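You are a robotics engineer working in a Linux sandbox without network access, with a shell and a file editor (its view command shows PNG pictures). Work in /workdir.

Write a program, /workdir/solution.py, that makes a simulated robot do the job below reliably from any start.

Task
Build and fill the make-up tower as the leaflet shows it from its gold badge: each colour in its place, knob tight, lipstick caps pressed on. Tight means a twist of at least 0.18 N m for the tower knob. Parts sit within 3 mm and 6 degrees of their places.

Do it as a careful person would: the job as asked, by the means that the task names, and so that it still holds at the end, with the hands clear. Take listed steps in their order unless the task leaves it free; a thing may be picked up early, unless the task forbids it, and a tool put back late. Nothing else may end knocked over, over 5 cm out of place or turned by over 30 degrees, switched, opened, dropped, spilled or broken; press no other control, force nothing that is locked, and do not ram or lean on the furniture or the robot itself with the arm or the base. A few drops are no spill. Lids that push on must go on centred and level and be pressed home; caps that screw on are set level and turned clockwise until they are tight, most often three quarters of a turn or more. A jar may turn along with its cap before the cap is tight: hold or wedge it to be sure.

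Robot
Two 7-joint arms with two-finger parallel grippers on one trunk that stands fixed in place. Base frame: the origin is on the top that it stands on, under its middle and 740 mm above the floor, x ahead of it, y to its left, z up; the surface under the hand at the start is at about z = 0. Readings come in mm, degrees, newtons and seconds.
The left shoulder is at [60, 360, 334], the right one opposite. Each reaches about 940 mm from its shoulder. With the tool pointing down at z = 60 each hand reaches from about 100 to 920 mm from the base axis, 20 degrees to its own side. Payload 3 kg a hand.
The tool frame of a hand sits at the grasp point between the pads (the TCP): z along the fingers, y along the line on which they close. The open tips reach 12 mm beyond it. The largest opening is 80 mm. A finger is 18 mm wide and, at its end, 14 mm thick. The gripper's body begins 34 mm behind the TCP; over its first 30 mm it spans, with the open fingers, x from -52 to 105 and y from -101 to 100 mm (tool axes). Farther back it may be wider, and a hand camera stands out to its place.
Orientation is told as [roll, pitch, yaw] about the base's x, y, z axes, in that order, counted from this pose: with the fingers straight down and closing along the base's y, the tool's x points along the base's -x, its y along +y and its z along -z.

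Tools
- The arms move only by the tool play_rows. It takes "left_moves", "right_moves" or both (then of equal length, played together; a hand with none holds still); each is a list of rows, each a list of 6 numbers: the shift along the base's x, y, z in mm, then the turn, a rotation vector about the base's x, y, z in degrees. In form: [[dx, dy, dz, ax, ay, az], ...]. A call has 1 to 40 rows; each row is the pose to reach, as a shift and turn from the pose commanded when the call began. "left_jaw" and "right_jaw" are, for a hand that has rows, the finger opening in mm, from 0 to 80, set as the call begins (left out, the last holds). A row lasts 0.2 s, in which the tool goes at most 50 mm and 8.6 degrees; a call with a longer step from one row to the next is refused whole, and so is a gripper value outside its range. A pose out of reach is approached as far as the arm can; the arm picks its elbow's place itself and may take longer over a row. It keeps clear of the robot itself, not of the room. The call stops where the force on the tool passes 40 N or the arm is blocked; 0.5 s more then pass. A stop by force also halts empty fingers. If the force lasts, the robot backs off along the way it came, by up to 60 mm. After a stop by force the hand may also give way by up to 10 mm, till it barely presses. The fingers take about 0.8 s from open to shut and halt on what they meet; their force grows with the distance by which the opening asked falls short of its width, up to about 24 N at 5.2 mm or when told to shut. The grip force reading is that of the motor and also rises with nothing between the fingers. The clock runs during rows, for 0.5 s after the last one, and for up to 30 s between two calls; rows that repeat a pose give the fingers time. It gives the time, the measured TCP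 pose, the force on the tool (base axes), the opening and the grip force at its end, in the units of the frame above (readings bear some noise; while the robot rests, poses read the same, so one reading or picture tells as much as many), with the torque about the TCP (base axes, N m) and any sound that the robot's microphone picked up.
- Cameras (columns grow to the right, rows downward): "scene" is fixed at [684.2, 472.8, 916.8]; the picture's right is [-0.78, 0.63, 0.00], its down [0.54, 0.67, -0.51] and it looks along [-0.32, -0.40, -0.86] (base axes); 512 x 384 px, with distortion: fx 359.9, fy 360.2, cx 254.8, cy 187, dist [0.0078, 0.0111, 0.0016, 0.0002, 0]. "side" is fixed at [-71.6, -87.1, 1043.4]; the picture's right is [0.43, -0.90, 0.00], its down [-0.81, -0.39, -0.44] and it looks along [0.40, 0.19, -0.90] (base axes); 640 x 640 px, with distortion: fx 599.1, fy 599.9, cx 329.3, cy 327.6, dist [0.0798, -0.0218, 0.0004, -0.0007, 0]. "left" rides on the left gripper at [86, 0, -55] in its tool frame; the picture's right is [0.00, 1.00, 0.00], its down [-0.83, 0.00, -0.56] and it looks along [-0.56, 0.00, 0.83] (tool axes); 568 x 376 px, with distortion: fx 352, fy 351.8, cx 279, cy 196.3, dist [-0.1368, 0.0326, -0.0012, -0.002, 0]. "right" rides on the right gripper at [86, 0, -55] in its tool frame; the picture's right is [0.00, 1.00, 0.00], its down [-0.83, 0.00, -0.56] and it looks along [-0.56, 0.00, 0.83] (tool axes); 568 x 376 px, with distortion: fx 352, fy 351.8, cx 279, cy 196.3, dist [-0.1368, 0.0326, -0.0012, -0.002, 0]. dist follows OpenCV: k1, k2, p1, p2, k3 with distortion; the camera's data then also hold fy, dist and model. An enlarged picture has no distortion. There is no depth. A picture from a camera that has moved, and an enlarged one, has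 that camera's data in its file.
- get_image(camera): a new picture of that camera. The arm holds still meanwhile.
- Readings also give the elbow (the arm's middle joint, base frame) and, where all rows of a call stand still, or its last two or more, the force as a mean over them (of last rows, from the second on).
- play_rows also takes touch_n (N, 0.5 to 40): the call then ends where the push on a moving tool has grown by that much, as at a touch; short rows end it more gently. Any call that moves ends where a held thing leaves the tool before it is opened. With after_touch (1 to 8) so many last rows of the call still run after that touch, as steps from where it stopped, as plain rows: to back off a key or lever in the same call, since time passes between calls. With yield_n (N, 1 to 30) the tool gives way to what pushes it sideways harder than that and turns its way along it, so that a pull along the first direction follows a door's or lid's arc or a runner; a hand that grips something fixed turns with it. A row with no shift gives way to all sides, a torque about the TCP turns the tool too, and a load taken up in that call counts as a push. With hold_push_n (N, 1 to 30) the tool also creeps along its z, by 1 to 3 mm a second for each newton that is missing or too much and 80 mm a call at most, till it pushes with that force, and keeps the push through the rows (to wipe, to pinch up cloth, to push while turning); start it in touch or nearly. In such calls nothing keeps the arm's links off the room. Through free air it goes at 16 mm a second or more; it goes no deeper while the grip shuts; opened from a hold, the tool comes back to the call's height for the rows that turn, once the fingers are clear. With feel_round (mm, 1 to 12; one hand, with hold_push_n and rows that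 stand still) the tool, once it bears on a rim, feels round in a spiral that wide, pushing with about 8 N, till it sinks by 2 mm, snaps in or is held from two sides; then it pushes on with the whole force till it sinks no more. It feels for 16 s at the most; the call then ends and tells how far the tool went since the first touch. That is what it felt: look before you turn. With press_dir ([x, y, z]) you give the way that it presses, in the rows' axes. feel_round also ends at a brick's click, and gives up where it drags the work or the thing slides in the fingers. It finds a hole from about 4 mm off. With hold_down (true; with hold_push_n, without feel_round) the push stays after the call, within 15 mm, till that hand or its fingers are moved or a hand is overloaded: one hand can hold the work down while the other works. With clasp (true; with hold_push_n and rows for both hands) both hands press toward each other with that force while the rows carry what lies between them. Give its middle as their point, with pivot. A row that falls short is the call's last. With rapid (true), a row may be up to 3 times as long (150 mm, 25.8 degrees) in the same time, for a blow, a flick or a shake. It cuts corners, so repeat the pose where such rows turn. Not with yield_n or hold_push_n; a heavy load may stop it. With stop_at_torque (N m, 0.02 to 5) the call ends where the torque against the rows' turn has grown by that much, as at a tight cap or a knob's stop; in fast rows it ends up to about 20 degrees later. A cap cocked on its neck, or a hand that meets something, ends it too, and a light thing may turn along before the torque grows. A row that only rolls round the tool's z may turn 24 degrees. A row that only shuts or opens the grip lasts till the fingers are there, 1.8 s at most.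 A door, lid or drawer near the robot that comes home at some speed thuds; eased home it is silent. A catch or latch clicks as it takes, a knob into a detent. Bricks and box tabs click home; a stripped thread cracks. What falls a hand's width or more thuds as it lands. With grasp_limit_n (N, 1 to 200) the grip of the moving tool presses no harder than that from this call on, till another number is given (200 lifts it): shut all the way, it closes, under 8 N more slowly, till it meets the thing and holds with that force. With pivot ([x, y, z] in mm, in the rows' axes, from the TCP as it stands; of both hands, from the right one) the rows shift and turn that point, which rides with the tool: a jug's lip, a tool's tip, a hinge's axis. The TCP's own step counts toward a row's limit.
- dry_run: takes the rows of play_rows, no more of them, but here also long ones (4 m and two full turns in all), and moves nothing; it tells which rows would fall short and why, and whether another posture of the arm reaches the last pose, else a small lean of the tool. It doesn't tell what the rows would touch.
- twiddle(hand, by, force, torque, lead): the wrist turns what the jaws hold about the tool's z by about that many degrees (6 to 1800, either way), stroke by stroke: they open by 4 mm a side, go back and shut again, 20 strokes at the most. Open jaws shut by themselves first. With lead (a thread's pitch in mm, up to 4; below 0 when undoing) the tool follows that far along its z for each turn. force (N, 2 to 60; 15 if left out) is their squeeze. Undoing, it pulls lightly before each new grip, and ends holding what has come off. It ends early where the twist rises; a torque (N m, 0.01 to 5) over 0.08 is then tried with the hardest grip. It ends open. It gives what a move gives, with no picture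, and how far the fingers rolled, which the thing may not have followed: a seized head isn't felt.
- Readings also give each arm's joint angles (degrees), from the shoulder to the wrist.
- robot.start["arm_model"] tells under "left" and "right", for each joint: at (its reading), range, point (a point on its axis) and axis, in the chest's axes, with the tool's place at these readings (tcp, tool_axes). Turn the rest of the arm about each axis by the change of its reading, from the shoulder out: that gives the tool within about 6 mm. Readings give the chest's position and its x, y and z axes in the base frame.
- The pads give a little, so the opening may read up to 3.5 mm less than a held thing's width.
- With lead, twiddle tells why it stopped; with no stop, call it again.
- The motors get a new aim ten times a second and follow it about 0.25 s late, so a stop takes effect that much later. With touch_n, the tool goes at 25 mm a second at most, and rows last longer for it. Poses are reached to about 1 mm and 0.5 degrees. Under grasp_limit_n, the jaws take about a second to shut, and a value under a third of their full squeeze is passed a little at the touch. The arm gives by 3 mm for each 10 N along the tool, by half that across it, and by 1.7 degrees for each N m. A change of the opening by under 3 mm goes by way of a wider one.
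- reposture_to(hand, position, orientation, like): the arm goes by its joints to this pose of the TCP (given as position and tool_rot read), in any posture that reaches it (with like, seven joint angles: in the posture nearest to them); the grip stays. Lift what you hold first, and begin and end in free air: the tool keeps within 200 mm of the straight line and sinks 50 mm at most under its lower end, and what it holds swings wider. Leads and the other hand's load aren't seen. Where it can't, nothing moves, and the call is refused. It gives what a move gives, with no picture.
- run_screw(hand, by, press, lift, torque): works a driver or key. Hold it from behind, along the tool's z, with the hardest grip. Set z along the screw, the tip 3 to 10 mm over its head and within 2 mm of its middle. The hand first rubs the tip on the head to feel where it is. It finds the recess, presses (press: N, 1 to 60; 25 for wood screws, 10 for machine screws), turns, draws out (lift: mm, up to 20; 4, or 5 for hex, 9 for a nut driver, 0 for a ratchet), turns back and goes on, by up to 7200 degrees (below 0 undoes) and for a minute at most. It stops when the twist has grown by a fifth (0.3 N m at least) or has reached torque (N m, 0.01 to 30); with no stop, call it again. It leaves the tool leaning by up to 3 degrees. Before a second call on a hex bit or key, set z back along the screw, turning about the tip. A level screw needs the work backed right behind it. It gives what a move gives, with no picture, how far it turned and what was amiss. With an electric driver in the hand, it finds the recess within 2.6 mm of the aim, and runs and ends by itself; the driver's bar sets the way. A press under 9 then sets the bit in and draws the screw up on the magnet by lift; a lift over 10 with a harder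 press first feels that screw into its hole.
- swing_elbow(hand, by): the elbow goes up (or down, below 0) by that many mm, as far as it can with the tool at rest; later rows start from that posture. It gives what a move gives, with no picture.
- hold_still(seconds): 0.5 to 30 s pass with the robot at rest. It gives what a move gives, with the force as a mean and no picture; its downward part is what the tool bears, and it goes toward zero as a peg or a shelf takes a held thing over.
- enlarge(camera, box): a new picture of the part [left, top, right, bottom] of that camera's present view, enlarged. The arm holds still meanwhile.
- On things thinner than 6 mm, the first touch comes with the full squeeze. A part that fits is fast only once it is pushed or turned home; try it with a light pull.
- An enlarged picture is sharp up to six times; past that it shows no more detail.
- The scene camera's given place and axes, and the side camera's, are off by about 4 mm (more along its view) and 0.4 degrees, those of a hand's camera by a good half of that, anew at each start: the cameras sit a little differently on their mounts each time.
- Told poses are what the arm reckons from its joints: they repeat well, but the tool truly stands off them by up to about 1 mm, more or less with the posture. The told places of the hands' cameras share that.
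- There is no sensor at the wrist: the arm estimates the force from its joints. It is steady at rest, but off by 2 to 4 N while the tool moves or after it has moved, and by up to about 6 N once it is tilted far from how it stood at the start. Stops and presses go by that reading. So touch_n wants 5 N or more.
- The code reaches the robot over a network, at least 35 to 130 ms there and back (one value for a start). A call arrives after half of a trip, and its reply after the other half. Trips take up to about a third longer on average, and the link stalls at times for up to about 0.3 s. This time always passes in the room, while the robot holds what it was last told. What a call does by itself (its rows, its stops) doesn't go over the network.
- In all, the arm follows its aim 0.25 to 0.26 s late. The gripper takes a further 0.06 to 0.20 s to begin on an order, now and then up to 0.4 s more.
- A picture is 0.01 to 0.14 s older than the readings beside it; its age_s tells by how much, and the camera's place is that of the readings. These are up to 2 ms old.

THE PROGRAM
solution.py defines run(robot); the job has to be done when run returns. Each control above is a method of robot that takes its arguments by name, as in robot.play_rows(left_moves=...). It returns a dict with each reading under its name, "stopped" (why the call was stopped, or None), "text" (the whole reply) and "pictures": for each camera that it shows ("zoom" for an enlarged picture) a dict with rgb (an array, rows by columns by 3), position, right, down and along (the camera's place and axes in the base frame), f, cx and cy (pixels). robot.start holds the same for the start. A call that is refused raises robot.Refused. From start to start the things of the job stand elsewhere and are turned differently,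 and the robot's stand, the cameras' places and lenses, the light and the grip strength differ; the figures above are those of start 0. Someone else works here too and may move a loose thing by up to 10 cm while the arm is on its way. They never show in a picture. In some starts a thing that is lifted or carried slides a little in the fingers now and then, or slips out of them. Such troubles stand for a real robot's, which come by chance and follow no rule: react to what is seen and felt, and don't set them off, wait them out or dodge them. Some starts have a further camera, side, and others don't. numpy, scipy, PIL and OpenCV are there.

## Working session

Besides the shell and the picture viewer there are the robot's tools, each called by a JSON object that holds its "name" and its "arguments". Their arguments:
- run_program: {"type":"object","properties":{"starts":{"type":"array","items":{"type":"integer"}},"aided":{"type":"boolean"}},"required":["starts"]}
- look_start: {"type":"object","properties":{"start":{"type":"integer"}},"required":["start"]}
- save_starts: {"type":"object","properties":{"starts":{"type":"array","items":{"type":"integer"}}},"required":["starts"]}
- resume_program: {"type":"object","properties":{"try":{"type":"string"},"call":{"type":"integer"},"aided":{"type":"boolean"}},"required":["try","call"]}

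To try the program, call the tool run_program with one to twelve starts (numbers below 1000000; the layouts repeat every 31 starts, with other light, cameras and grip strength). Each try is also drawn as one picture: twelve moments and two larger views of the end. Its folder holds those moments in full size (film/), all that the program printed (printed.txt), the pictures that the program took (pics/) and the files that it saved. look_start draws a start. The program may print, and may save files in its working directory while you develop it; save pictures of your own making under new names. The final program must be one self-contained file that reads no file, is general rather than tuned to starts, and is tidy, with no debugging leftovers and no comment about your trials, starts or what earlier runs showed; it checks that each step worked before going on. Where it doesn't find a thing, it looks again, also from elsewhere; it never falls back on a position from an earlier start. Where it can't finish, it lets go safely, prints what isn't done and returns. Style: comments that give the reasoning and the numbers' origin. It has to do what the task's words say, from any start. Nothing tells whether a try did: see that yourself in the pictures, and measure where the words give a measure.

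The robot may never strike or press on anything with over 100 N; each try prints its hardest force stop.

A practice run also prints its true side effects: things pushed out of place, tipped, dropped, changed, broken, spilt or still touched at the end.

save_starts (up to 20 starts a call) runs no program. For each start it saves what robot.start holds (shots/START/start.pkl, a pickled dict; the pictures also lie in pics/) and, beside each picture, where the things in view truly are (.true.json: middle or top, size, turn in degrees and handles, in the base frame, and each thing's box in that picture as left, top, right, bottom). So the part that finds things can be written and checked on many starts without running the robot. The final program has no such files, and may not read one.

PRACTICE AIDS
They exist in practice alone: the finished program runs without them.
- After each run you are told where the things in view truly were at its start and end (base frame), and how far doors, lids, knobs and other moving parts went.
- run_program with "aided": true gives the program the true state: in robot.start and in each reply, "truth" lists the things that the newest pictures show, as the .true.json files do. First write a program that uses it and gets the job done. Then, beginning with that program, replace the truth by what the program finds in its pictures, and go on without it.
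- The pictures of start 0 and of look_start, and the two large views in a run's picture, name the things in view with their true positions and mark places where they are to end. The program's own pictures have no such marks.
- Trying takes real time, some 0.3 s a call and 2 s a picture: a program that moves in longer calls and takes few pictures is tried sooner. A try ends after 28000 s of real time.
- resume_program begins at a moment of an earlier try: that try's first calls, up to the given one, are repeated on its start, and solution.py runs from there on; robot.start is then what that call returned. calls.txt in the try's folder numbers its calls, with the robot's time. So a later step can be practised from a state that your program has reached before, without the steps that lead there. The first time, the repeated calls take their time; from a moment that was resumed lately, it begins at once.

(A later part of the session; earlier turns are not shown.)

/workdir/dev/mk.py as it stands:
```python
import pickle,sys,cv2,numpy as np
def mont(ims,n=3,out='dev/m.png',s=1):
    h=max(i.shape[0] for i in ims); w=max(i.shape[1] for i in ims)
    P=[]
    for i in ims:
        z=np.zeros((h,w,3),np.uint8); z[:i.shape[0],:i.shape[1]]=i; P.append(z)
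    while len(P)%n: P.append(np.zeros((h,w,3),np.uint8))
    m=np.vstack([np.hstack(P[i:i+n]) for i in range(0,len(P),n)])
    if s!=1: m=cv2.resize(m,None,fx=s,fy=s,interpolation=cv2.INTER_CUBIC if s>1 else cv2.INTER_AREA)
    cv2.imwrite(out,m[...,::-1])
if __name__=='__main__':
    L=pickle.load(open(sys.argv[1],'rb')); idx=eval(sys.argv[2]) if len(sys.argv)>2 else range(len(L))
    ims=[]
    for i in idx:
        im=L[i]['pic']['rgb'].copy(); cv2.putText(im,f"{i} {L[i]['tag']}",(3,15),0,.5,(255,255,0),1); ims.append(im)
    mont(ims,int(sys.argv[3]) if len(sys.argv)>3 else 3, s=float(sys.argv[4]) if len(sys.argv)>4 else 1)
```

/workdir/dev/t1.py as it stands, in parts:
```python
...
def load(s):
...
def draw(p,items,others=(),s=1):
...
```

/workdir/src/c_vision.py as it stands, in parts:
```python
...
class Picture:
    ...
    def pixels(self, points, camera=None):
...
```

```bash
cd /workdir; cat src/d_arm.py src/c_vision.py
```

```text
# ---------------------------------------------------------------- the arms

DOWN = np.diag([-1.0, 1.0, -1.0, 1.0])  # the tool's axes at roll, pitch and yaw zero
CAMERA = np.array([86.0, 0.0, -55.0])  # the hand camera in the tool frame
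CAMERA_LEAN = 34.0  # the angle between its view and the tool's z
PAD = 3.5  # the pads run from 5 behind the TCP to 12 beyond it; this is their middle

# The post between the arms with its foot and bracket, from pictures.
POST = [cylinder(42, 0, 70), box((-100, 75), (-35, 35), (70, 150)), cylinder(28, 150, 1200)]


def tool_pose(position, yaw, lean=0.0):
    """Fingers down; a lean above zero lifts the camera's side of the hand."""
    return shift(*position) @ turn(z=yaw) @ turn(y=lean) @ DOWN


def beads(start, end, count, radius):
    return np.c_[np.linspace(start, end, count), np.full(count, radius)]


def hand_balls(opening):
    """Balls (x, y, z, radius) in the tool frame that fill the gripper.

    A finger is 14 thick at its pad and flares to 26 at 21 behind the TCP.
    """
    balls = [beads((x, -89, -46), (x, 89, -46), 15, 12) for x in (-8, 8)]
    balls += [beads((0, -72, -72), (0, 72, -72), 7, 30), beads((0, -72, -122), (0, 72, -122), 2, 22),
              beads((-39, 0, -57), (-39, 0, -76), 2, 16), beads((88, 0, -64), (88, 0, -64), 1, 22),
              beads((40, 0, -86), (60, 0, -78), 2, 10), beads((0, 0, -128), (0, 0, -215), 3, 47)]
    for side, x in itertools.product((-1, 1), (-7, 0, 7)):
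        tip, knuckle = side * (opening / 2 + 12), side * (opening / 2 + 24)
        balls += [beads((x, tip, 10), (1.1 * x, knuckle, -21), 6, 2),
                  beads((x, side * (opening / 2 + 2), 10), (1.1 * x, knuckle, -30), 2, 2)]
    return np.vstack(balls)


class Arm:
    """The kinematics and bulk of one arm, from the model that the robot tells."""

    def __init__(self, model, chest):
        self.at = np.array(model["at"], float)
        self.low, self.high = np.array(model["range"], float).T
        self.points = carried(chest, model["point"])
        self.axes = unit(np.array(model["axis"]) @ chest[:3, :3].T)
        self.tool_at = shift(*carried(chest, model["tcp"]))
        axes = chest[:3, :3] @ np.array(model["tool_axes"]).T
        self.tool_at[:3, :3] = Rotation.from_matrix(axes).as_matrix()
        self.shoulder = shoulder = self.points[0]
        upper, elbow, wrist = self.points[2:5]
        forearm = wrist + self.axes[4] * ((elbow - wrist) @ self.axes[4])
        # The links are tubes of some 115 across; the joints' housings stand out along their axes.
        links = {1: [beads(shoulder - 72 * self.axes[1], shoulder + 72 * self.axes[1], 3, 58)],
                 2: [beads(shoulder, upper, 6, 60)[1:]],
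                 3: [beads(elbow - 55 * self.axes[3], elbow + 55 * self.axes[3], 3, 58)],
                 4: [beads(forearm, wrist, 7, 56)[:-1]],
                 5: [beads(wrist - 75 * self.axes[5], wrist + 75 * self.axes[5], 3, 52)]}
        self.link_of = np.concatenate([[k] * len(b) for k, rows in links.items() for b in rows])
        self.link_balls = np.vstack([b for rows in links.values() for b in rows])
        x, y = shoulder[:2]
        self.foot = [cylinder(74, 0, 25, None, x, y), cylinder(64, 25, 140, None, x, y),
                     cylinder(57, 140, 390, None, x, y),
                     box((x - 155, x), (y - 95, y + 95), (0, 25)), box((x - 130, x), (y - 65, y + 65), (25, 110))]

    def links(self, joints):
        """For rows of joint angles, how each link has moved from the model's posture."""
        angles = np.radians(joints - self.at)
        step = np.tile(np.eye(4), (len(joints), 1, 1))
        moves = [step.copy()]
        for axis, point, angle in zip(self.axes, self.points, angles.T):
            step[:, :3, :3] = Rotation.from_rotvec(angle[:, None] * axis).as_matrix()
            step[:, :3, 3] = point - step[:, :3, :3] @ point
            moves.append(moves[-1] @ step)
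        return np.stack(moves, 1)

    def tool(self, joints):
        return self.links(joints)[:, 7] @ self.tool_at

    def balls(self, joints, in_hand):
        """Centres and radii of the links' balls, followed by those given in the tool frame."""
        links = self.links(joints)
        moves = links[:, self.link_of]
        on_arm = np.einsum("nbij,bj->nbi", moves[..., :3, :3], self.link_balls[:, :3]) + moves[..., :3, 3]
        tool = links[:, 7] @ self.tool_at
        on_tool = in_hand[:, :3] @ tool[:, :3, :3].transpose(0, 2, 1) + tool[:, None, :3, 3]
        return np.concatenate([on_arm, on_tool], 1), np.r_[self.link_balls[:, 3], in_hand[:, 3]]

    def slack(self, joints):
        """How far the joints are from their nearest end."""
        return np.minimum(joints - self.low, self.high - joints).min(-1)

    def solve(self, poses, joints, rounds=40, wrap=True):
        """Joint angles for the poses by damped least squares from these, and which are reached."""
        joints = np.array(joints, float)
        low, high = self.low + 1.5, self.high - 1.5
        middle = (low[6] + high[6]) / 2
        low[6], high[6] = -np.inf, np.inf  # the last joint is wrapped into its range afterwards
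        for k in range(rounds + 1):
            links = self.links(joints)
            tool = links[:, 7] @ self.tool_at
            spin = Rotation.from_matrix(poses[:, :3, :3] @ tool[:, :3, :3].transpose(0, 2, 1))
            error = np.c_[(poses[:, :3, 3] - tool[:, :3, 3]) / 300, spin.as_rotvec()]
            if k == rounds:
                break
            axes = np.einsum("nkij,kj->nki", links[:, :7, :3, :3], self.axes)
            points = np.einsum("nkij,kj->nki", links[:, :7, :3, :3], self.points) + links[:, :7, :3, 3]
            slopes = np.concatenate([np.cross(axes, tool[:, None, :3, 3] - points) / 300, axes], 2)
            # The spare freedom eases joints out of the last 15 degrees of their range.
            wish = np.radians(np.maximum(low + 15 - joints, 0) - np.maximum(joints - high + 15, 0))
            wish *= 0.3 * (k < rounds - 4)
            # A joint that is pressed against its end leaves the work to the others.
            pull = np.einsum("nki,ni->nk", slopes, error)
            slopes[((joints <= low) & (pull < 0)) | ((joints >= high) & (pull > 0))] = 0
            rest = error - np.einsum("nki,nk->ni", slopes, wish)
            square = slopes.transpose(0, 2, 1) @ slopes + 1e-3 * np.eye(6)
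            step = wish + (slopes @ np.linalg.solve(square, rest[..., None]))[..., 0]
            step *= np.minimum(1, 0.4 / (np.abs(step).max(1, keepdims=True) + 1e-9))
            joints = np.clip(joints + np.degrees(step), low, high)
        if wrap:
            joints[:, 6] = (joints[:, 6] - middle + 180) % 360 - 180 + middle
        return joints, (np.linalg.norm(error, axis=1) < 1 / 300) & (self.slack(joints) > 1)

    def seeds(self, poses, posture):
        """Starting angles: the posture, swung round to face each pose."""
        towards = poses[:, :3, 3] - 150 * poses[:, :3, 2] - self.shoulder
        joints = np.tile(np.array(posture, float), (len(poses), 1))
        joints[:, 0] += np.degrees(np.arctan2(towards[:, 1], towards[:, 0])) * self.axes[0, 2]
        # The last joint starts so that the hand is already turned the right way round.
        reached = self.tool(joints)
        spin = Rotation.from_matrix(reached[:, :3, :3].transpose(0, 2, 1) @ poses[:, :3, :3]).as_quat()
        joints[:, 6] += np.degrees(2 * np.arctan2(spin[:, 2], spin[:, 3])) * (self.axes[6] @ self.tool_at[:3, 2])
        return joints


# Elbow up is the usual posture. It folds to some 280 from the arm's own axis; nearer things
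# take a wrist that is turned over, or an elbow that lies out to the side.
USUAL = (0, 10, 0, 130, 0, 50, 0)
UNUSUAL = [(0, 12, 0, 165, 150, 0, 0), (0, 12, 0, 165, -150, 0, 0),
           (15, 12, 0, 165, 90, 0, 0), (-15, 12, 0, 165, -90, 0, 0),
           (60, 60, -80, 150, 50, 80, 0), (-60, 60, 80, 150, -50, 80, 0)]



# ---------------------------------------------------------------- pictures

# Red, green and blue of faces that look up, in parts of the table's grey, as measured in pictures.
PAINTS = {"table": (0.85, 0.85, 0.85), "white": (1.6, 1.53, 1.43), "shine": (0.6, 0.6, 0.6),
          "gold": (1.2, 0.93, 0.42), "fin": (1.6, 1.0, 0.94), "wood": (1.3, 0.9, 0.6), "dark wood": (0.8, 0.55, 0.4),
          "black": (0.5, 0.5, 0.5), "yellow": (1.87, 1.57, 0.6), "green": (1.13, 1.43, 1.08),
          "blue": (0.92, 1.13, 1.47), "purple": (0.8, 0.46, 0.8), "pink": (1.5, 0.9, 1.04),
          "orange": (1.55, 0.87, 0.52), "red": (1.3, 0.45, 0.46), None: (np.nan,) * 3}


def tint(colours):
    """Hue and strength of colours, whatever their brightness, as complex numbers."""
    red, green, blue = np.moveaxis(np.log(np.asarray(colours) + 0.03), -1, 0)
    return (red - blue) / 2 ** 0.5 + 1j * (red + blue - 2 * green) / 6 ** 0.5


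def likeness(colours, paint):
    """From 0 to 1, how much the colours look like the paint. Shine and blur weaken a hue but keep it."""
    seen = tint(colours)
    if paint in ("white", "black"):
        return np.clip((0.25 - np.abs(seen)) / 0.1, 0, 1)
    wanted = tint(PAINTS[paint])
    seen = seen * np.conj(wanted) / abs(wanted)
    strong = np.clip(2.5 * seen.real / abs(wanted) - 0.5, 0, 1)
    return strong * np.exp(-(seen.imag / (0.03 + 0.2 * np.abs(seen))) ** 2)


def table_grey(rgb):
    """The middle one of the colours without much hue, which is the table's."""
    sample = rgb[::4, ::4].reshape(-1, 3) + 1.0
    plain = np.abs(tint(sample)) < 0.22
    return np.median(sample[plain] if plain.any() else sample, 0)


class Picture:
    """One picture of a hand camera, in parts of the table's grey.

    `mount` is how the camera sits off its told place; `riders` are the fingers and their load.
    """

    def __init__(self, data, grey, mount, riders):
        self.told = shift(*data["position"])
        axes = np.column_stack([data["right"], data["down"], data["along"]])
        self.told[:3, :3] = Rotation.from_matrix(axes).as_matrix()
        self.camera, self.riders = self.told @ mount, riders
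        self.focal = np.array([data["f"], data.get("fy", data["f"])])
        self.centre = np.array([data["cx"], data["cy"]])
        self.lens = np.array(data.get("dist", np.zeros(5)), float)
        self.size = np.array(data["rgb"].shape[1::-1])
        self.colours = cv2.GaussianBlur((data["rgb"] / grey).astype(np.float32), (0, 0), 0.7)

    def pixels(self, points, camera=None):
        camera = self.camera if camera is None else camera
        local = (points - camera[:3, 3]) @ camera[:3, :3]
        x, y = np.moveaxis(np.clip(local[..., :2] / np.maximum(local[..., 2:], 1), -1.5, 1.5), -1, 0)
        k1, k2, p1, p2, k3 = self.lens
        square = x * x + y * y
        radial = 1 + square * (k1 + square * (k2 + square * k3))
        bent = np.stack([x * radial + 2 * p1 * x * y + p2 * (square + 2 * x * x),
                         y * radial + 2 * p2 * x * y + p1 * (square + 2 * y * y)], -1)
        return bent * self.focal + self.centre

    def inside(self, pixels, margin=3):
        return ((pixels > margin) & (pixels < self.size - 1 - margin)).all(-1)

    def at(self, pixels, image=None):
        """The colours, or another image's values, at a table of pixels."""
        return cv2.remap(self.colours if image is None else image, pixels.astype(np.float32), None,
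                         cv2.INTER_LINEAR, borderMode=cv2.BORDER_REPLICATE)

    def cover(self, solids):
        """An image that is one where the fingers or these solids are."""
        image = np.zeros(self.size[::-1], np.float32)
        for solid in [*self.riders, *solids]:
            rim = np.exp(2j * np.pi * np.arange(12) / 12) if solid.round else np.array([1 + 1j, 1 - 1j, 1j - 1, -1 - 1j])
            corners = np.c_[np.tile(np.c_[rim.real, rim.imag], (2, 1)), np.repeat([-1, 1], len(rim))] * solid.half
            corners = carried(solid.pose, corners)
            if ((corners - self.camera[:3, 3]) @ self.camera[:3, 2] > 20).all():
                cv2.fillConvexPoly(image, cv2.convexHull(self.pixels(corners).astype(np.int32)), 1)
        return cv2.dilate(image, np.ones((5, 5)))

    def shows(self, points, others=()):
        """Which of the points are in the picture and not hidden."""
        eye = self.camera[:3, 3]
        hidden = cast(eye, unit(points - eye), [*self.riders, *others])[2] < np.linalg.norm(points - eye, axis=1)
        return self.inside(self.pixels(points)) & ~hidden


# ---------------------------------------------------------------- matching shapes to pictures

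def edges(solid, eye, spacing):
    """Rows of point, direction and the way to the rounded corner, along the solid's edges."""
    def line(start, end):
        count = max(1, round(np.linalg.norm(end - start) / spacing))
        points = start + np.outer((np.arange(count) + 0.5) / count, end - start)
        return np.c_[points, np.tile(unit(end - start), (count, 1)), np.zeros((count, 3))]

    rows, (radius, _, half) = [], solid.half
    if solid.round:
        eye = carried(inverse(solid.pose), eye)
        for wall, z in itertools.product([radius, solid.bore][:1 + bool(solid.bore)], (-half, half)):
            angles = np.linspace(0, 2 * np.pi, round(2 * np.pi * wall / spacing), endpoint=False)
            out = np.c_[np.cos(angles), np.sin(angles), 0 * angles]
            sunk = -0.29 * solid.fillet * (z > 0) * (out + [0, 0, 1])  # a quarter round's middle
            rows.append(np.c_[wall * out + [0, 0, z], np.cross([0, 0, 1], out), sunk])
        for side in (-1, 1) if np.hypot(*eye[:2]) > radius else ():
            angle = np.arctan2(eye[1], eye[0]) + side * np.arccos(radius / np.hypot(*eye[:2]))
            limb = radius * np.array([np.cos(angle), np.sin(angle), 0])
            rows.append(line(limb - [0, 0, half], limb + [0, 0, half - solid.fillet]))
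    else:
        for corner, axis in itertools.product(itertools.product((-1, 1), repeat=3), range(3)):
            if corner[axis] < 0:
                start = solid.half * corner
                rows.append(line(start, start * (1 - 2 * np.eye(3)[axis])))
    rows = np.vstack(rows).reshape(-1, 3, 3) @ solid.pose[:3, :3].T
    rows[:, 0] += solid.pose[:3, 3]
    return rows


class Outline:
    """The edges of a shape that a picture should show, and the step in colour across each.

    Looking for that very step keeps a match off shadows and off the other side of a thin wall.
    """

    def __init__(self, picture, shape, pose, others, camera=None):
        camera = picture.camera if camera is None else camera
        eye, solids = camera[:3, 3], placed(pose, shape)
        depth = np.linalg.norm(pose[:3, 3] - eye)
        spacing = max(1 + max(solid.half.max() for solid in shape) / 35, 2.5 * depth / picture.focal[0])
        rows = [edges(solid, eye, spacing) for solid in solids]
        owner = np.repeat(np.arange(len(rows)), [len(r) for r in rows])
        points, directions, sunk = np.moveaxis(np.vstack(rows), 1, 0)
        across = unit(np.cross(points - eye, directions))
        solids += [*others, *picture.riders]
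        paints = np.array([PAINTS[solid.paint] for solid in solids] + [PAINTS["table"]])
        sides, own = [], []
        for side in (-0.2, 0.2):
            which, normals, far = cast(eye, unit(points + side * across - eye), solids)
            # Upright faces get about half the light, and what lies behind an edge is in its shade.
            shade = (0.55 + 0.45 * normals[:, 2].clip(0)) * np.where((which == owner) | (which < 0), 1, 0.87)
            sides.append(paints[which] * shade[:, None])
            own.append(which == owner)
        step = np.nan_to_num(sides[1] - sides[0])
        pixels = picture.pixels(points + sunk, camera)
        along = unit(picture.pixels(points + sunk + 0.1 * directions, camera) - pixels)
        normals = along[:, ::-1] * [-1, 1]
        scale = ((picture.pixels(points + sunk + across, camera) - pixels) * normals).sum(1)
        size = np.linalg.norm(step, axis=1)
        keep = (own[0] | own[1]) & (size > 0.2) & picture.inside(pixels)
        self.picture, self.count = picture, keep.sum()
        self.points = carried(inverse(pose), (points + sunk)[keep])
        self.normals = (normals * np.sign(scale)[:, None])[keep]
        self.scale = np.abs(scale[keep])  # pixels to a mm
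        self.step, self.weights = (step / (size[:, None] ** 2 + 1e-9))[keep], np.minimum(size[keep], 0.8)
        self.inward = np.where(own[1], 1.0, -1.0)[keep]
        self.paints = np.array([solid.paint for solid in shape], object)[owner[keep]]

    def found(self, spots, half):
        """The steps across the edges (the last axis but one of `spots`), in parts of those expected."""
        found = ((self.picture.at(spots + half) - self.picture.at(spots - half)) * self.step).sum(-1)
        return np.where(self.paints == "shine", np.abs(found), found)  # shine may be light or dark

    def agreement(self, poses, width):
        """For each pose, the weighted sum of the steps that are found within `width` mm."""
        pixels = self.picture.pixels(self.points @ poses[:, :3, :3].transpose(0, 2, 1) + poses[:, None, :3, 3])
        half = self.normals * np.maximum(width * self.scale, 1.3)[:, None]
        return np.clip(self.found(pixels, half) / 0.5, -1, 1) @ self.weights

    def painted(self, pose, paint):
        """The likeness to the paint just inside the edges that should have it."""
        pixels = self.picture.pixels(carried(pose, self.points))
        pixels += self.normals * (self.inward * np.maximum(self.scale, 2))[:, None]
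        return likeness(self.picture.at(pixels[None])[0], paint)[self.paints == paint]

    def measure(self, pixels, reach):
        """How far from these pixels the steps lie within `reach` mm, and how sure each is."""
        span = np.maximum(reach * self.scale, 1.5)[:, None]
        offsets = np.linspace(-1, 1, 21) * span
        found = self.found(pixels + offsets.T[..., None] * self.normals, self.normals * np.maximum(span / 8, 0.8)).T
        best = (found * np.exp(-0.5 * (offsets / span) ** 2)).argmax(1)
        rows = np.arange(len(best))
        for _ in range(3):  # the nearer steps were favoured; this climbs to the chosen one's peak
            best = np.clip(best, 1, 19)
            best += np.sign(found[rows, best + 1] - found[rows, best - 1]).astype(int) * (
                np.maximum(found[rows, best + 1], found[rows, best - 1]) > found[rows, best])
        inner = np.clip(best, 1, 19)
        before, peak, after = (found[rows, inner + k] for k in (-1, 0, 1))
        fine = np.clip(0.5 * (before - after) / np.minimum(before - 2 * peak + after, -1e-6), -1, 1)
        sure = np.clip(peak / 0.2, 0, 1) ** 2 * (best == inner) * self.weights
        return offsets[rows, inner] + fine * span[:, 0] / 10, sure


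def outlines(pictures, shape, pose, others):
    middle = carried(pose, [0, 0, 15])
    near = [solid for solid in others if distance(middle, solid) < 250]
    found = [Outline(picture, shape, pose, near) for picture in pictures
             if picture.inside(picture.pixels(middle), -picture.size[0] / 4)]
    return [outline for outline in found if outline.count >= 12]


def changed(pose, frame, change):
    """The pose after a shift and turn in the frame's axes, about the frame's origin."""
    return frame @ shift(*change[:3]) @ turn(*change[3:]) @ inverse(frame) @ pose


ON_TABLE = (20, 20, 0, 0, 0, 20)  # how far a standing thing may be off: x, y, z and the turns about them


def fit(pictures, shape, pose, others=(), spread=ON_TABLE, frame=None, reaches=(3, 1.5, 0.7), camera_spread=(0,) * 6):
    """Moves a shape, and the camera on its mount if that has a spread, till the edges match.

    The spreads are the errors to be expected, in the axes of `frame` and of the camera.
    """
    frame = shift(*pose[:3, 3]) if frame is None else frame
    spread = np.r_[spread, camera_spread].astype(float)
    free, change = np.flatnonzero(spread), np.zeros(12)
    near = [solid for solid in others if distance(pose[:3, 3], solid) < 250]

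    def state(change):
        return changed(pose, frame, change[:6]), shift(*change[6:9]) @ turn(*change[9:])

    for reach in reaches:
        trials = [state(change + 0.05 * np.eye(12)[k]) for k in free]
        now, mount = state(change)
        slopes, offsets, weights = [], [], []
        for picture in pictures:
            outline = Outline(picture, shape, now, near, picture.camera @ mount)
            if outline.count < 12:
                continue
            pixels = picture.pixels(carried(now, outline.points), picture.camera @ mount)
            offset, sure = outline.measure(pixels, reach)
            moves = [picture.pixels(carried(p, outline.points), picture.camera @ m) - pixels for p, m in trials]
            # A pixel's noise and the shape's own error make one unit; neighbours err alike, so that
            # a picture counts as some twenty measurements.
            error = np.hypot(0.4, (0.15 + reach / 6) * outline.scale)
            slopes.append((np.stack(moves, 1) * outline.normals[:, None]).sum(-1) / 0.05 / error[:, None])
            offsets.append(offset / error)
            weights.append(sure * 20 / max(outline.weights.sum(), 20))
        if not slopes:
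            break
        slopes, offsets, weights = np.vstack(slopes), np.concatenate(offsets), np.concatenate(weights)
        step, prior = np.zeros(len(free)), spread[free] ** -2.0
        for tolerance in (9, 4, 2, 1.5, 1.5):
            weighted = slopes.T * weights / (1 + ((offsets - slopes @ step) / tolerance) ** 2)
            step = np.linalg.solve(weighted @ slopes + np.diag(prior), weighted @ offsets - prior * change[free])
        change[free] += step
    return state(change)


def match(pictures, shape, pose, others=(), paint=None):
    """From 0 to 1, how well the two best pictures show the shape there; None if none can tell."""
    scores = []
    for outline in outlines(pictures, shape, pose, others):
        score = outline.agreement(pose[None], 0.6)[0] / (outline.weights.sum() + 2)
        if paint:
            colour = outline.painted(pose, paint)
            score *= min(1, 1.6 * colour.mean()) if len(colour) > 5 else 0.5
        scores.append(score)
    return np.mean(sorted(scores)[-2:]) if scores else None


def search(pictures, shape, poses, radius, others=(), step=2.5):
    """Of the poses, each tried in steps within a radius, the one that fits the pictures best."""
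    line = np.arange(-(radius // step), radius // step + 1) * step
    shifts = np.array([(x, y) for x in line for y in line if np.hypot(x, y) <= radius])
    best, best_score = poses[0], -np.inf
    for pose in poses:
        trials = np.tile(pose, (len(shifts), 1, 1))
        trials[:, :2, 3] += shifts
        seen = outlines(pictures, shape, pose, others)
        if seen:
            scores = sum(o.agreement(trials, 0.7 * step) for o in seen) / sum(o.weights.sum() + 5 for o in seen)
            if scores.max() > best_score:
                best, best_score = trials[scores.argmax()], scores.max()
    return best


CELL = 4.0  # of the table's map, which reaches as far as the arms do
MAP = np.stack(np.meshgrid(np.arange(-180, 900, CELL), np.arange(-900, 900, CELL), indexing="ij"), -1)


class Overview:
    """Pictures laid over each other on a map of the table, to tell where to look for a thing."""

    def __init__(self, pictures):
        self.pictures, self.lookups = pictures, {}
        # The table is grey; the floor and the furniture round it are wood.
        plain = self.blend(lambda colours: np.abs(tint(colours)) < 0.2, 0)
        cells = cv2.findNonZero((blurred(np.nan_to_num(plain), 15) > 0.8).astype(np.uint8))
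        self.table = np.zeros(MAP.shape[:2], np.uint8)
        if cells is not None:
            cv2.fillConvexPoly(self.table, cv2.convexHull(cells), 1)

    def blend(self, level, height, others=()):
        """The mean over the pictures of an image made from their colours, for each cell at that height."""
        if height not in self.lookups:
            points = np.dstack([MAP, np.full(MAP.shape[:2], height)])
            self.lookups[height] = [picture.pixels(points).astype(np.float32) for picture in self.pictures]
        total, views = np.zeros((2, *MAP.shape[:2]))
        for picture, pixels in zip(self.pictures, self.lookups[height]):
            shown = picture.inside(pixels) & (picture.at(pixels, picture.cover(others)) < 0.5)
            total += shown * picture.at(pixels, level(picture.colours).astype(np.float32))
            views += shown
        return total / np.where(views > 0, views, np.nan)

    def spots(self, paint, height, radius, count, others):
        """The free places on the table where a patch of that paint and size stands out most."""
        def level(colours):
            bright = np.log(colours.min(-1) + 0.03)
            if paint == "black":  # a black lid may shine like the table, but its rim is always dark
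                return 8 * np.clip(cv2.GaussianBlur(bright, (0, 0), 3) - bright - 0.04, 0, 0.2) * likeness(colours, paint)
            return bright if paint == "white" else likeness(colours, paint)

        levels = np.nan_to_num(self.blend(level, height, others)) * self.table
        line = np.arange(-int(radius / CELL) - 2, int(radius / CELL) + 3) * CELL / (1.2 * radius)
        dome = np.clip(1 - line ** 2 - line[:, None] ** 2, 0, 1)
        inner, outer = cv2.filter2D(levels, -1, dome / dome.sum()), blurred(levels, 5)
        # It has to stand out on seven sides of eight: a neighbour may be alike, but a line isn't a patch.
        sides = [np.roll(outer, np.round(turn(z=45 * k)[:2, 0] * (1.3 * radius + 12) / CELL).astype(int), (0, 1))
                 for k in range(8)]
        patch = inner - np.sort(sides, 0)[-2]
        peaks = np.argwhere((inner == cv2.dilate(inner, np.ones((len(line) // 2 | 1,) * 2))) & (patch > 0.015))
        peaks = sorted(map(tuple, peaks), key=lambda cell: -patch[cell])[:80]
        points = np.array([[*MAP[cell], 10] for cell in peaks]).reshape(-1, 1, 3)
        return points[clearance(points, np.zeros(1), others) > 5, 0, :2][:count] if peaks else []

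    def leaflet(self):
        """The leaflet's pose, from its foot: a straight step to white, 420 long and no longer."""
        level = self.blend(lambda colours: np.log(colours.min(-1) + 0.03), 0)
        steps = np.nan_to_num(np.clip(np.roll(level, -1, 0) - np.roll(level, 1, 0), -0.3, 0.3))
        along = np.arange(-300, 301, CELL)
        best, pose = 0, None
        for yaw in range(-30, 31):
            kernel = np.zeros((91, len(along)), np.float32)
            cells = carried(turn(z=yaw), np.c_[0 * along, along, 0 * along])[:, :2] / CELL
            rows, columns = np.round(cells + np.array(kernel.shape) // 2).astype(int).T
            kernel[rows, columns] = np.where(np.abs(along) < 210, 1, -1)
            scores = cv2.filter2D(steps, -1, kernel, borderType=cv2.BORDER_CONSTANT) * (MAP[..., 0] > 300)
            if scores.max() > best:
                best, pose = scores.max(), shift(*MAP.reshape(-1, 2)[scores.argmax()]) @ turn(z=yaw)
        return pose if best > 10 else None

    def find(self, shape, paint, poses, others, tries=4, enough=1.0):
        """Scores and poses of the likeliest places of a shape that rests in one of these poses."""
        coloured = [solid for solid in placed(poses[0], shape) if solid.paint == paint]
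        middle = np.mean([solid.pose[:3, 3] for solid in coloured], 0)
        radius = max((np.abs(solid.pose[:2, 3] - middle[:2]) + np.abs(solid.pose[:2, :3]) @ solid.half).max()
                     for solid in coloured)
        found = []
        for spot in self.spots(paint, 10 * round(middle[2] / 10), radius, tries, others):
            trials = [shift(*spot) @ pose for pose in poses]
            pictures = nearest(self.pictures, trials[0], 3)
            pose = search(pictures, shape, trials[::2], 28 + radius / 4, others, 2.2 + radius / 60)
            pose = fit(pictures, shape, pose, others)[0]
            if len(poses) > 1 and (match(pictures, shape, pose, others) or 0) > 0.1:
                pose = search(pictures, shape, [shift(*pose[:2, 3]) @ rest for rest in poses], 5, others)
                pose = fit(pictures, shape, pose, others)[0]
            if clearance(carried(pose, [[*middle[:2], 10]]), np.zeros(1), others) > min(radius, 19) - 8:
                found.append((match(pictures, shape, pose, others, paint) or 0, pose))
                if found[-1][0] > enough:
                    break
        return sorted(found, key=lambda item: -item[0])


def blurred(level, width):
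    return cv2.GaussianBlur(level.astype(np.float32), (0, 0), width / CELL)


def nearest(pictures, pose, count):
    """The pictures that have this place nearest to their middle and not behind the fingers."""
    middle = carried(pose, [[0, 0, 15]])
    showing = [picture for picture in pictures if picture.shows(middle)[0]]
    return sorted(showing, key=lambda picture: np.linalg.norm(picture.pixels(middle) - picture.centre))[:count]
```

```bash
cd /workdir; cat dev/common.py dev/t1.py dev/survey0.py dev/t3.py
```

```text
import pickle, glob, sys, re, time
sys.path.insert(0,'/workdir/dev')
from mk import mont
import os
for f in ('a_base','b_parts','d_arm','c_vision'):
    if os.path.exists(f'/workdir/src/{f}.py'): exec(compile(open(f'/workdir/src/{f}.py').read(),f'/workdir/src/{f}.py','exec'))
def kind_of(name):
    for k in ('base','fin','tray','cap','knob'):
        if name.endswith(k): return k
    return name.split()[0]
def truth_things(T):
    out=[]
    for t in T:
        k=kind_of(t['name']); c=t['centre']
        out.append((k,shift(c[0],c[1],t['foot_top_z'][0])@turn(z=t['yaw']-(90 if k=='base' else 0))))
    return out
def read_pose(r,h):
    T=shift(*r[h+'_position']); T[:3,:3]=Rotation.from_euler('xyz',r[h+'_tool_rot'],degrees=True).as_matrix(); return T@DOWN
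SURV={int(re.search(r'start(\d+)',f).group(1)):f for f in glob.glob('/workdir/runs/01[01]_start*/log.pkl')}
from common import *
def fingers(tool,opening):
    return placed(tool,[b for s in (-1,1) for b in (box((-10.5,10.5),(s*(opening/2-1.5),s*(opening/2+16)),(-7,13.5)),box((-12,12),(s*(opening/2+2),s*(opening/2+28)),(-40,-5)))])
def tool_of(d):
    C=shift(*d['position']); C[:3,:3]=np.column_stack([d['right'],d['down'],d['along']])
    M=shift(86,0,-55); M[:3,:3]=np.column_stack([[0,1,0],[-.8273,0,-.5618],[-.5618,0,.8273]])
    return C@inverse(M)
def load(s):
    L=pickle.load(open(SURV[s],'rb')); P=[]
    for h in HANDS:
        LL=[l for l in L if l['hand']==h]; g=np.median([table_grey(l['pic']['rgb']) for l in LL],0)
        for l in LL:
            p=Picture(l['pic'],g*(table_grey(l['pic']['rgb'])/g).mean(),np.eye(4),fingers(tool_of(l['pic']),80)); p.rgb=l['pic']['rgb']; p.hand=h
            P.append(p)
    return P,truth_things(L[0]['truth'])

def draw(p,items,others=(),s=1):
    im=cv2.resize(np.clip(p.rgb*1.3,0,255).astype(np.uint8),None,fx=s,fy=s,interpolation=cv2.INTER_CUBIC)
    for shape,pose in items:
        if not p.inside(p.pixels(pose[:3,3]),-300): continue
        o=Outline(p,shape,pose,list(others))
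        for u,v in (p.pixels(carried(pose,o.points))+.5)*s-.5: 
            if 0<=u<im.shape[1]-1 and 0<=v<im.shape[0]-1: im[int(round(v)),int(round(u))]=(0,255,0)
    im[cv2.resize(cv2.morphologyEx(p.cover([]),cv2.MORPH_GRADIENT,np.ones((2,2))),None,fx=s,fy=s)>.5]=(255,0,0)
    return im
def feet(s):
    st=pickle.load(open(f'/workdir/shots/{s%31}/start.pkl','rb'))
    return POST+[x for h in HANDS for x in Arm(st['arm_model'][h],shift(*st['chest position'])).foot]
if __name__=='__main__':
    ims=[]
    for s in eval(sys.argv[1]):
        P,T=load(s); O=Overview(P); t0=time.time(); others=feet(s); items=[]; print('==',s,end=' ')
        lf=O.leaflet(); lf2=fit(P,SHAPES['leaflet'],lf,reaches=(8,4,2),spread=(20,20,0,0,5,10))[0]
        0 and print('== start',s,'leaflet',np.round(lf[:2,3]),round(heading(lf)),np.round(difference(lf,lf2),1),round(match(P,SHAPES['leaflet'],lf2),2),round(time.time()-t0,1))
        others+=placed(lf,[box((0,300),(-225,225),(0,11))])+[x._replace(paint=None) for x in placed(lf2,SHAPES['leaflet'])]; items.append((SHAPES['leaflet'],lf2))
        finset=SHAPES['fin rack']+[x for k in (-1.5,-.5,.5,1.5) for x in placed(shift(0,34*k,4),SHAPES['fin'])]
        for kind,paint,yaws,tries in [('base','white',[0],3),('tray','white',range(0,90,4),4),('fins','fin',range(0,180,4),2),('wooden rack','wood',range(0,180,5),3)]+[(c,c,[0],3) for c in POTS[1:]+LIPSTICKS[::-1]]+[('knob','gold',[0],7),('cap','gold',[0],7),('black','black',[0],8)]:
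            t=time.time(); shape=finset if kind=='fins' else SHAPES[kind][:2] if kind=='base' else SHAPES[kind]
            F=O.find(shape,paint,[turn(z=y) for y in yaws],others,tries,.3 if len(yaws)>1 else 1)
            tr=[p for k,p in T if k==kind]
            if kind=='fins': tr=[np.mean([p for k,p in T if k=='fin'],0)]
            def err(p):
                if not tr: return ''
                q=min(tr,key=lambda q:apart(p,q))
                return '(%.1f'%apart(p,q)+(' %.1f)'%((heading(p)-heading(q)+45)%90-45) if len(yaws)>1 else ')') if apart(p,q)<15 else ''
            print(f'|{kind}',*[f'{sc:.2f}{err(p)}' for sc,p in F[:5 if kind=='cap' else 2]],end='\n' if kind in('wooden rack','purple','black') else ' ')
            if kind=='base':
                for h in HANDS:
                    PP=[p for p in P if p.hand==h]; _,m=fit(nearest(PP,F[0][1],5),SHAPES['base'],tr[0],others,spread=(.5,.5,0,0,0,.5),camera_spread=(2,2,2,.22,.22,.22))
                    for p in PP: p.camera=p.told@m
                O=Overview(P)
            for f in F[:4 if kind=='cap' else 1]: others+=placed(f[1],SHAPES['base'] if kind=='base' else shape); items.append((shape,f[1]))
        print('time',round(time.time()-t0))
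        ims+=[draw(P[i],items) for i in (1,2,5)]
    mont(ims,3)
exec(open('/workdir/src/a_base.py').read()); exec(open('/workdir/src/d_arm.py').read())
import time, pickle
def run(robot):
    st=robot.start; S={'r':st}
    def pose(r,h):
        T=shift(*r[h+'_position']); T[:3,:3]=Rotation.from_euler('xyz',r[h+'_tool_rot'],degrees=True).as_matrix(); return T@DOWN
    A={h:Arm(st['arm_model'][h],shift(*st['chest position'])) for h in HANDS}
    aim={h:pose(st,h) for h in HANDS}
    def ik(h,T):
        q,ok=A[h].solve(T[None],A[h].seeds(T[None],USUAL)); assert ok[0],T; return q[0]
    def go(h,T):
        q0,q1=ik(h,aim[h]),ik(h,T)
        P=A[h].tool(np.linspace(q0,q1,200)); P[0]=aim[h]; P[-1]=T
        d=np.array([difference(a,b) for a,b in zip(P,P[1:])]); c=np.r_[0,np.cumsum(np.maximum(np.linalg.norm(d[:,:3],axis=1)/45,np.linalg.norm(d[:,3:],axis=1)/7.5))]
        n=int(c[-1])+1; idx=np.searchsorted(c,np.linspace(0,c[-1],n+1)[1:]-1e-9); W=list(P[idx])
        while W:
            w,W=W[:22],W[22:]; t=time.time()
            r=robot.play_rows(**{h+'_moves':[difference(aim[h],p).tolist() for p in w]}); aim[h]=w[-1]; S['r']=r
            e=difference(aim[h],pose(r,h))
            if r['stopped'] or np.abs(e).max()>2: print('!!',h,np.round(T[:3,3]),r['stopped'],np.round(e)); aim[h]=pose(r,h)
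            S['t']=S.get('t',0)+time.time()-t
    def cam(p,yaw,lean):
        T=tool_pose([0,0,0],yaw,lean); T[:3,3]=np.array(p)-T[:3,:3]@CAMERA; return T
    log=[]; t0=time.time()
    go('right',tool_pose([330,-400,560],0))
    for h,s in (('left',1),('right',-1)):
        for p,yaw,lean in [((440,350,480),0,34),((400,30,480),0,24),((230,110,450),0,38),((250,170,430),-10,62),((240,440 if s>0 else 400,450),0,40)]:
            go(h,cam([p[0],s*p[1],p[2]],s*yaw,lean))
            r=robot.get_image(camera=h)
            log.append(dict(tag=h,hand=h,pic=r['pictures'][h],truth=r.get('truth'),read={k:v for k,v in r.items() if k not in('pictures','text','truth')}))
        go(h,tool_pose([330,s*400,560],0))
    pickle.dump(log,open('log.pkl','wb')); print(round(time.time()-t0),round(S['t']),S['r']['time'])
from t1 import *
L=pickle.load(open('runs/004_start1/log.pkl','rb')); L5=pickle.load(open('runs/005_start1/log.pkl','rb'))
def pic(l,g,m=np.eye(4)):
    p=Picture(l['pic'],g,m,fingers(tool_of(l['pic']),80)); p.rgb=l['pic']['rgb']; return p
g=table_grey(L[11]['pic']['rgb']); print(g,[l['hand'] for l in L],[l['hand'] for l in L5])
P=[pic(l,g) for l in L[:9]]
t=time.time(); B,m=fit(P[:8],SHAPES['base'],shift(350,0,0)@turn(z=180),spread=(20,20,0,0,0,20),camera_spread=(2,2,2,.22,.22,.22),reaches=(5,3,1.5,.7,.7))
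print(time.time()-t,np.round(B[:3,3],2),heading(B),np.round(difference(np.eye(4),m),2))
P=[pic(l,g,m) for l in L[:9]]
for p in P:
    q=fit([p],SHAPES['base'],B@shift(1.5,-1)@turn(z=1))[0]; q6=fit([p],SHAPES['base'],B,spread=(20,20,5,0,0,20))[0]; print(np.round(difference(B,q)[[0,1,5]],2),np.round(difference(B,q6)[[0,1,2,5]],2),round(match([p],SHAPES['base'],q),2))
ims=[draw(P[i],[(SHAPES['base'],B)],s=2)[:,150:1000] for i in (0,6,7)]
for l,k,xy in ((L[9],'orange',(475,-279)),(L[10],'orange',(475,-279)),(L5[9],'blue',(224,-56)),(L5[10],'cap',(534,40))):
    p=pic(l,g,m); q=search([p],SHAPES[k],[shift(*xy)],12); q=fit([p],SHAPES[k],q)[0]; print(k,np.round(q[:2,3],2),xy,match([p],SHAPES[k],q,[],'gold' if k=='cap' else k)); ims.append(draw(p,[(SHAPES[k],q)],s=2)[:,150:1000])
mont([ims[i] for i in (0,1,2,3,5,6)],3,s=.75)
```

View /workdir/start0/pics/000_scene.png

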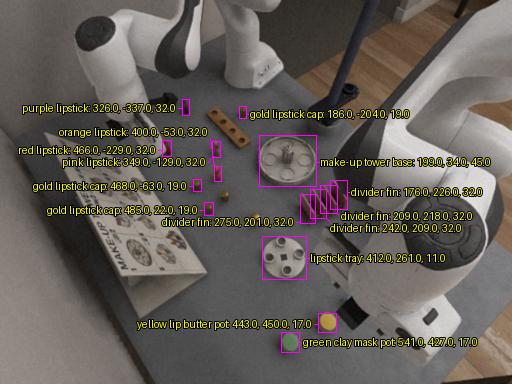

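View /workdir/start0/pics/000_side.png

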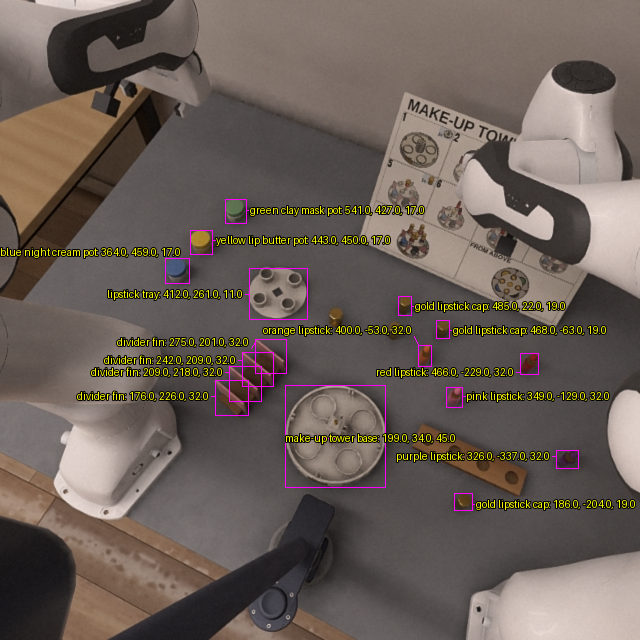

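```bash
cd /workdir; cat dev/t2.py dev/mk.py; python3 - <<'E'
import pickle,json
st=pickle.load(open('shots/0/start.pkl','rb'))
print(st.keys()); print(json.dumps(st['arm_model']['right']))
L=pickle.load(open(__import__('glob').glob('runs/01*_start23/log.pkl')[0],'rb'))
for t in L[0]['truth']: print(t)
E
```

```text
from t1 import *
P,T=load(23); ims=[]
for i in (2,7,3,8):
    p=P[i]; c=p.pixels(np.array([0,0,90.])); x0=int(np.clip(c[0]-90,0,388)); y0=int(np.clip(c[1]-70,0,226))
    im=cv2.resize((255*(p.rgb[y0:y0+150,x0:x0+180]/255.)**.6).astype(np.uint8),None,fx=4,fy=4,interpolation=cv2.INTER_CUBIC)
    cv2.putText(im,f"v{i} x0 {x0} y0 {y0}",(3,15),0,.5,(255,255,0),1); ims.append(im)
mont(ims,2)
import pickle,sys,cv2,numpy as np
def mont(ims,n=3,out='dev/m.png',s=1):
    h=max(i.shape[0] for i in ims); w=max(i.shape[1] for i in ims)
    P=[]
    for i in ims:
        z=np.zeros((h,w,3),np.uint8); z[:i.shape[0],:i.shape[1]]=i; P.append(z)
    while len(P)%n: P.append(np.zeros((h,w,3),np.uint8))
    m=np.vstack([np.hstack(P[i:i+n]) for i in range(0,len(P),n)])
    if s!=1: m=cv2.resize(m,None,fx=s,fy=s,interpolation=cv2.INTER_CUBIC if s>1 else cv2.INTER_AREA)
    cv2.imwrite(out,m[...,::-1])
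if __name__=='__main__':
    L=pickle.load(open(sys.argv[1],'rb')); idx=eval(sys.argv[2]) if len(sys.argv)>2 else range(len(L))
    ims=[]
    for i in idx:
        im=L[i]['pic']['rgb'].copy(); cv2.putText(im,f"{i} {L[i]['tag']}",(3,15),0,.5,(255,255,0),1); ims.append(im)
    mont(ims,int(sys.argv[3]) if len(sys.argv)>3 else 3, s=float(sys.argv[4]) if len(sys.argv)>4 else 1)
dict_keys(['stopped', 'text', 'time', 'left_position', 'left_tool_rot', 'left_force', 'left_ft_torque', 'left_width', 'left_finger_force', 'left_joint angles', 'left_elbow', 'right_position', 'right_tool_rot', 'right_force', 'right_ft_torque', 'right_width', 'right_finger_force', 'right_joint angles', 'right_elbow', 'chest position', 'chest axes', 'pictures', 'arm_model'])
{"at": [22.59, 5.94, 5.0, 121.62, -0.65, 52.4, 27.87], "range": [[-164.0, 164.0], [-99.0, 99.0], [-164.0, 164.0], [6.0, 174.0], [-164.0, 164.0], [-33.0, 179.0], [-209.0, 119.0]], "point": [[60.0, -360.0, 0.0], [60.0, -360.0, 0.0], [90.2, -347.4, 314.3], [162.9, -309.4, 305.8], [476.7, -143.9, 137.3], [476.7, -143.9, 137.3], [554.5, -102.6, 30.4]], "axis": [[0.0, 0.0, 1.0], [-0.3841, 0.9233, 0.0], [0.0956, 0.0398, 0.9946], [-0.4627, 0.8865, 0.009], [0.7004, 0.3718, -0.6093], [-0.4688, 0.8833, 0.0001], [0.0009, 0.0006, -1.0]], "slides": [false, false, false, false, false, false, false], "tcp": [554.6, -102.5, -69.6], "tool_axes": [[-1.0, -0.0015, -0.0009], [-0.0015, 1.0, 0.0006], [0.0009, 0.0006, -1.0]]}
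{'name': 'make-up tower base', 'centre': [364.0, 205.0, 45.0], 'size': [174.0, 174.0, 90.0], 'yaw': 63.0, 'tilt': 0, 'foot_top_z': [0.0, 90.0]}
{'name': 'divider fin', 'centre': [290.0, 438.0, 32.0], 'size': [68.0, 3.0, 55.0], 'yaw': -115.0, 'tilt': 0, 'foot_top_z': [4.0, 59.0]}
{'name': 'blue night cream pot', 'centre': [122.0, 483.0, 17.0], 'size': [39.0, 39.0, 33.0], 'yaw': 131.0, 'tilt': 0, 'foot_top_z': [0.0, 33.0]}
{'name': 'red lipstick', 'centre': [76.0, -19.0, 32.0], 'size': [20.0, 20.0, 64.0], 'yaw': 87.0, 'tilt': 0, 'foot_top_z': [0.0, 64.0]}
{'name': 'divider fin', 'centre': [321.0, 424.0, 32.0], 'size': [68.0, 3.0, 55.0], 'yaw': -115.0, 'tilt': 0, 'foot_top_z': [4.0, 59.0]}
{'name': 'green clay mask pot', 'centre': [222.0, 387.0, 17.0], 'size': [39.0, 39.0, 33.0], 'yaw': -77.0, 'tilt': 0, 'foot_top_z': [0.0, 33.0]}
{'name': 'pink lipstick', 'centre': [193.0, 285.0, 32.0], 'size': [20.0, 20.0, 64.0], 'yaw': 175.0, 'tilt': 0, 'foot_top_z': [0.0, 64.0]}
{'name': 'divider fin', 'centre': [352.0, 410.0, 32.0], 'size': [68.0, 3.0, 55.0], 'yaw': -115.0, 'tilt': 0, 'foot_top_z': [4.0, 59.0]}
{'name': 'yellow lip butter pot', 'centre': [376.0, 569.0, 17.0], 'size': [39.0, 39.0, 33.0], 'yaw': 112.0, 'tilt': 0, 'foot_top_z': [0.0, 33.0]}
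{'name': 'purple lipstick', 'centre': [153.0, 265.0, 32.0], 'size': [20.0, 20.0, 64.0], 'yaw': 7.0, 'tilt': 0, 'foot_top_z': [0.0, 64.0]}
{'name': 'divider fin', 'centre': [383.0, 395.0, 32.0], 'size': [68.0, 3.0, 55.0], 'yaw': -115.0, 'tilt': 0, 'foot_top_z': [4.0, 59.0]}
{'name': 'black eye gel pot', 'centre': [344.0, 640.0, 17.0], 'size': [39.0, 39.0, 33.0], 'yaw': 177.0, 'tilt': 0, 'foot_top_z': [0.0, 33.0]}
{'name': 'orange lipstick', 'centre': [513.0, 57.0, 32.0], 'size': [20.0, 20.0, 64.0], 'yaw': -4.0, 'tilt': 0, 'foot_top_z': [0.0, 64.0]}
{'name': 'lipstick tray', 'centre': [570.0, 459.0, 11.0], 'size': [113.0, 113.0, 22.0], 'yaw': 146.0, 'tilt': 0, 'foot_top_z': [0.0, 22.0]}
{'name': 'gold lipstick cap', 'centre': [423.0, 34.0, 19.0], 'size': [21.0, 21.0, 37.0], 'yaw': -6.0, 'tilt': 0, 'foot_top_z': [0.0, 37.0]}
{'name': 'gold lipstick cap', 'centre': [110.0, -88.0, 19.0], 'size': [21.0, 21.0, 37.0], 'yaw': 51.0, 'tilt': 0, 'foot_top_z': [0.0, 37.0]}
```

```bash
cd /workdir; export OMP_NUM_THREADS=1; cat > dev/t4.py <<'E'
from t1 import *
P,T=load(23)
def tri(obs):
    f=lambda X: np.concatenate([P[i].pixels(X)-np.array(uv) for i,uv in obs])
    r=least_squares(f,[50,0,100]); return np.round(r.x),np.round(r.fun,1)
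u=lambda x0,y0,a,b:(x0+a/4,y0+b/4)
print(tri([(2,u(89,0,243,265)),(7,u(288,0,290,265)),(3,u(10,99,232,490)),(8,u(365,97,310,460))]))
print(tri([(2,u(89,0,437,268)),(7,u(288,0,480,268)),(3,u(10,99,425,475)),(8,u(365,97,488,485))]))
ims=[]
for i in (3,8):
    p=P[i]; ims.append(draw(p,[([s._replace(paint='white') for s in POST],np.eye(4))],s=1.5))
mont(ims,2)
E
python3 dev/t4.py
```

```text
(array([ 71., -25., 104.]), array([-0.5,  0.1,  0.8, -0.9,  0.3,  0.7, -0.5,  0.2]))
(array([ 71.,  26., 101.]), array([-0. , -0.8,  0.3,  0.8, -0.4, -1.9, -0.6,  1.9]))
```

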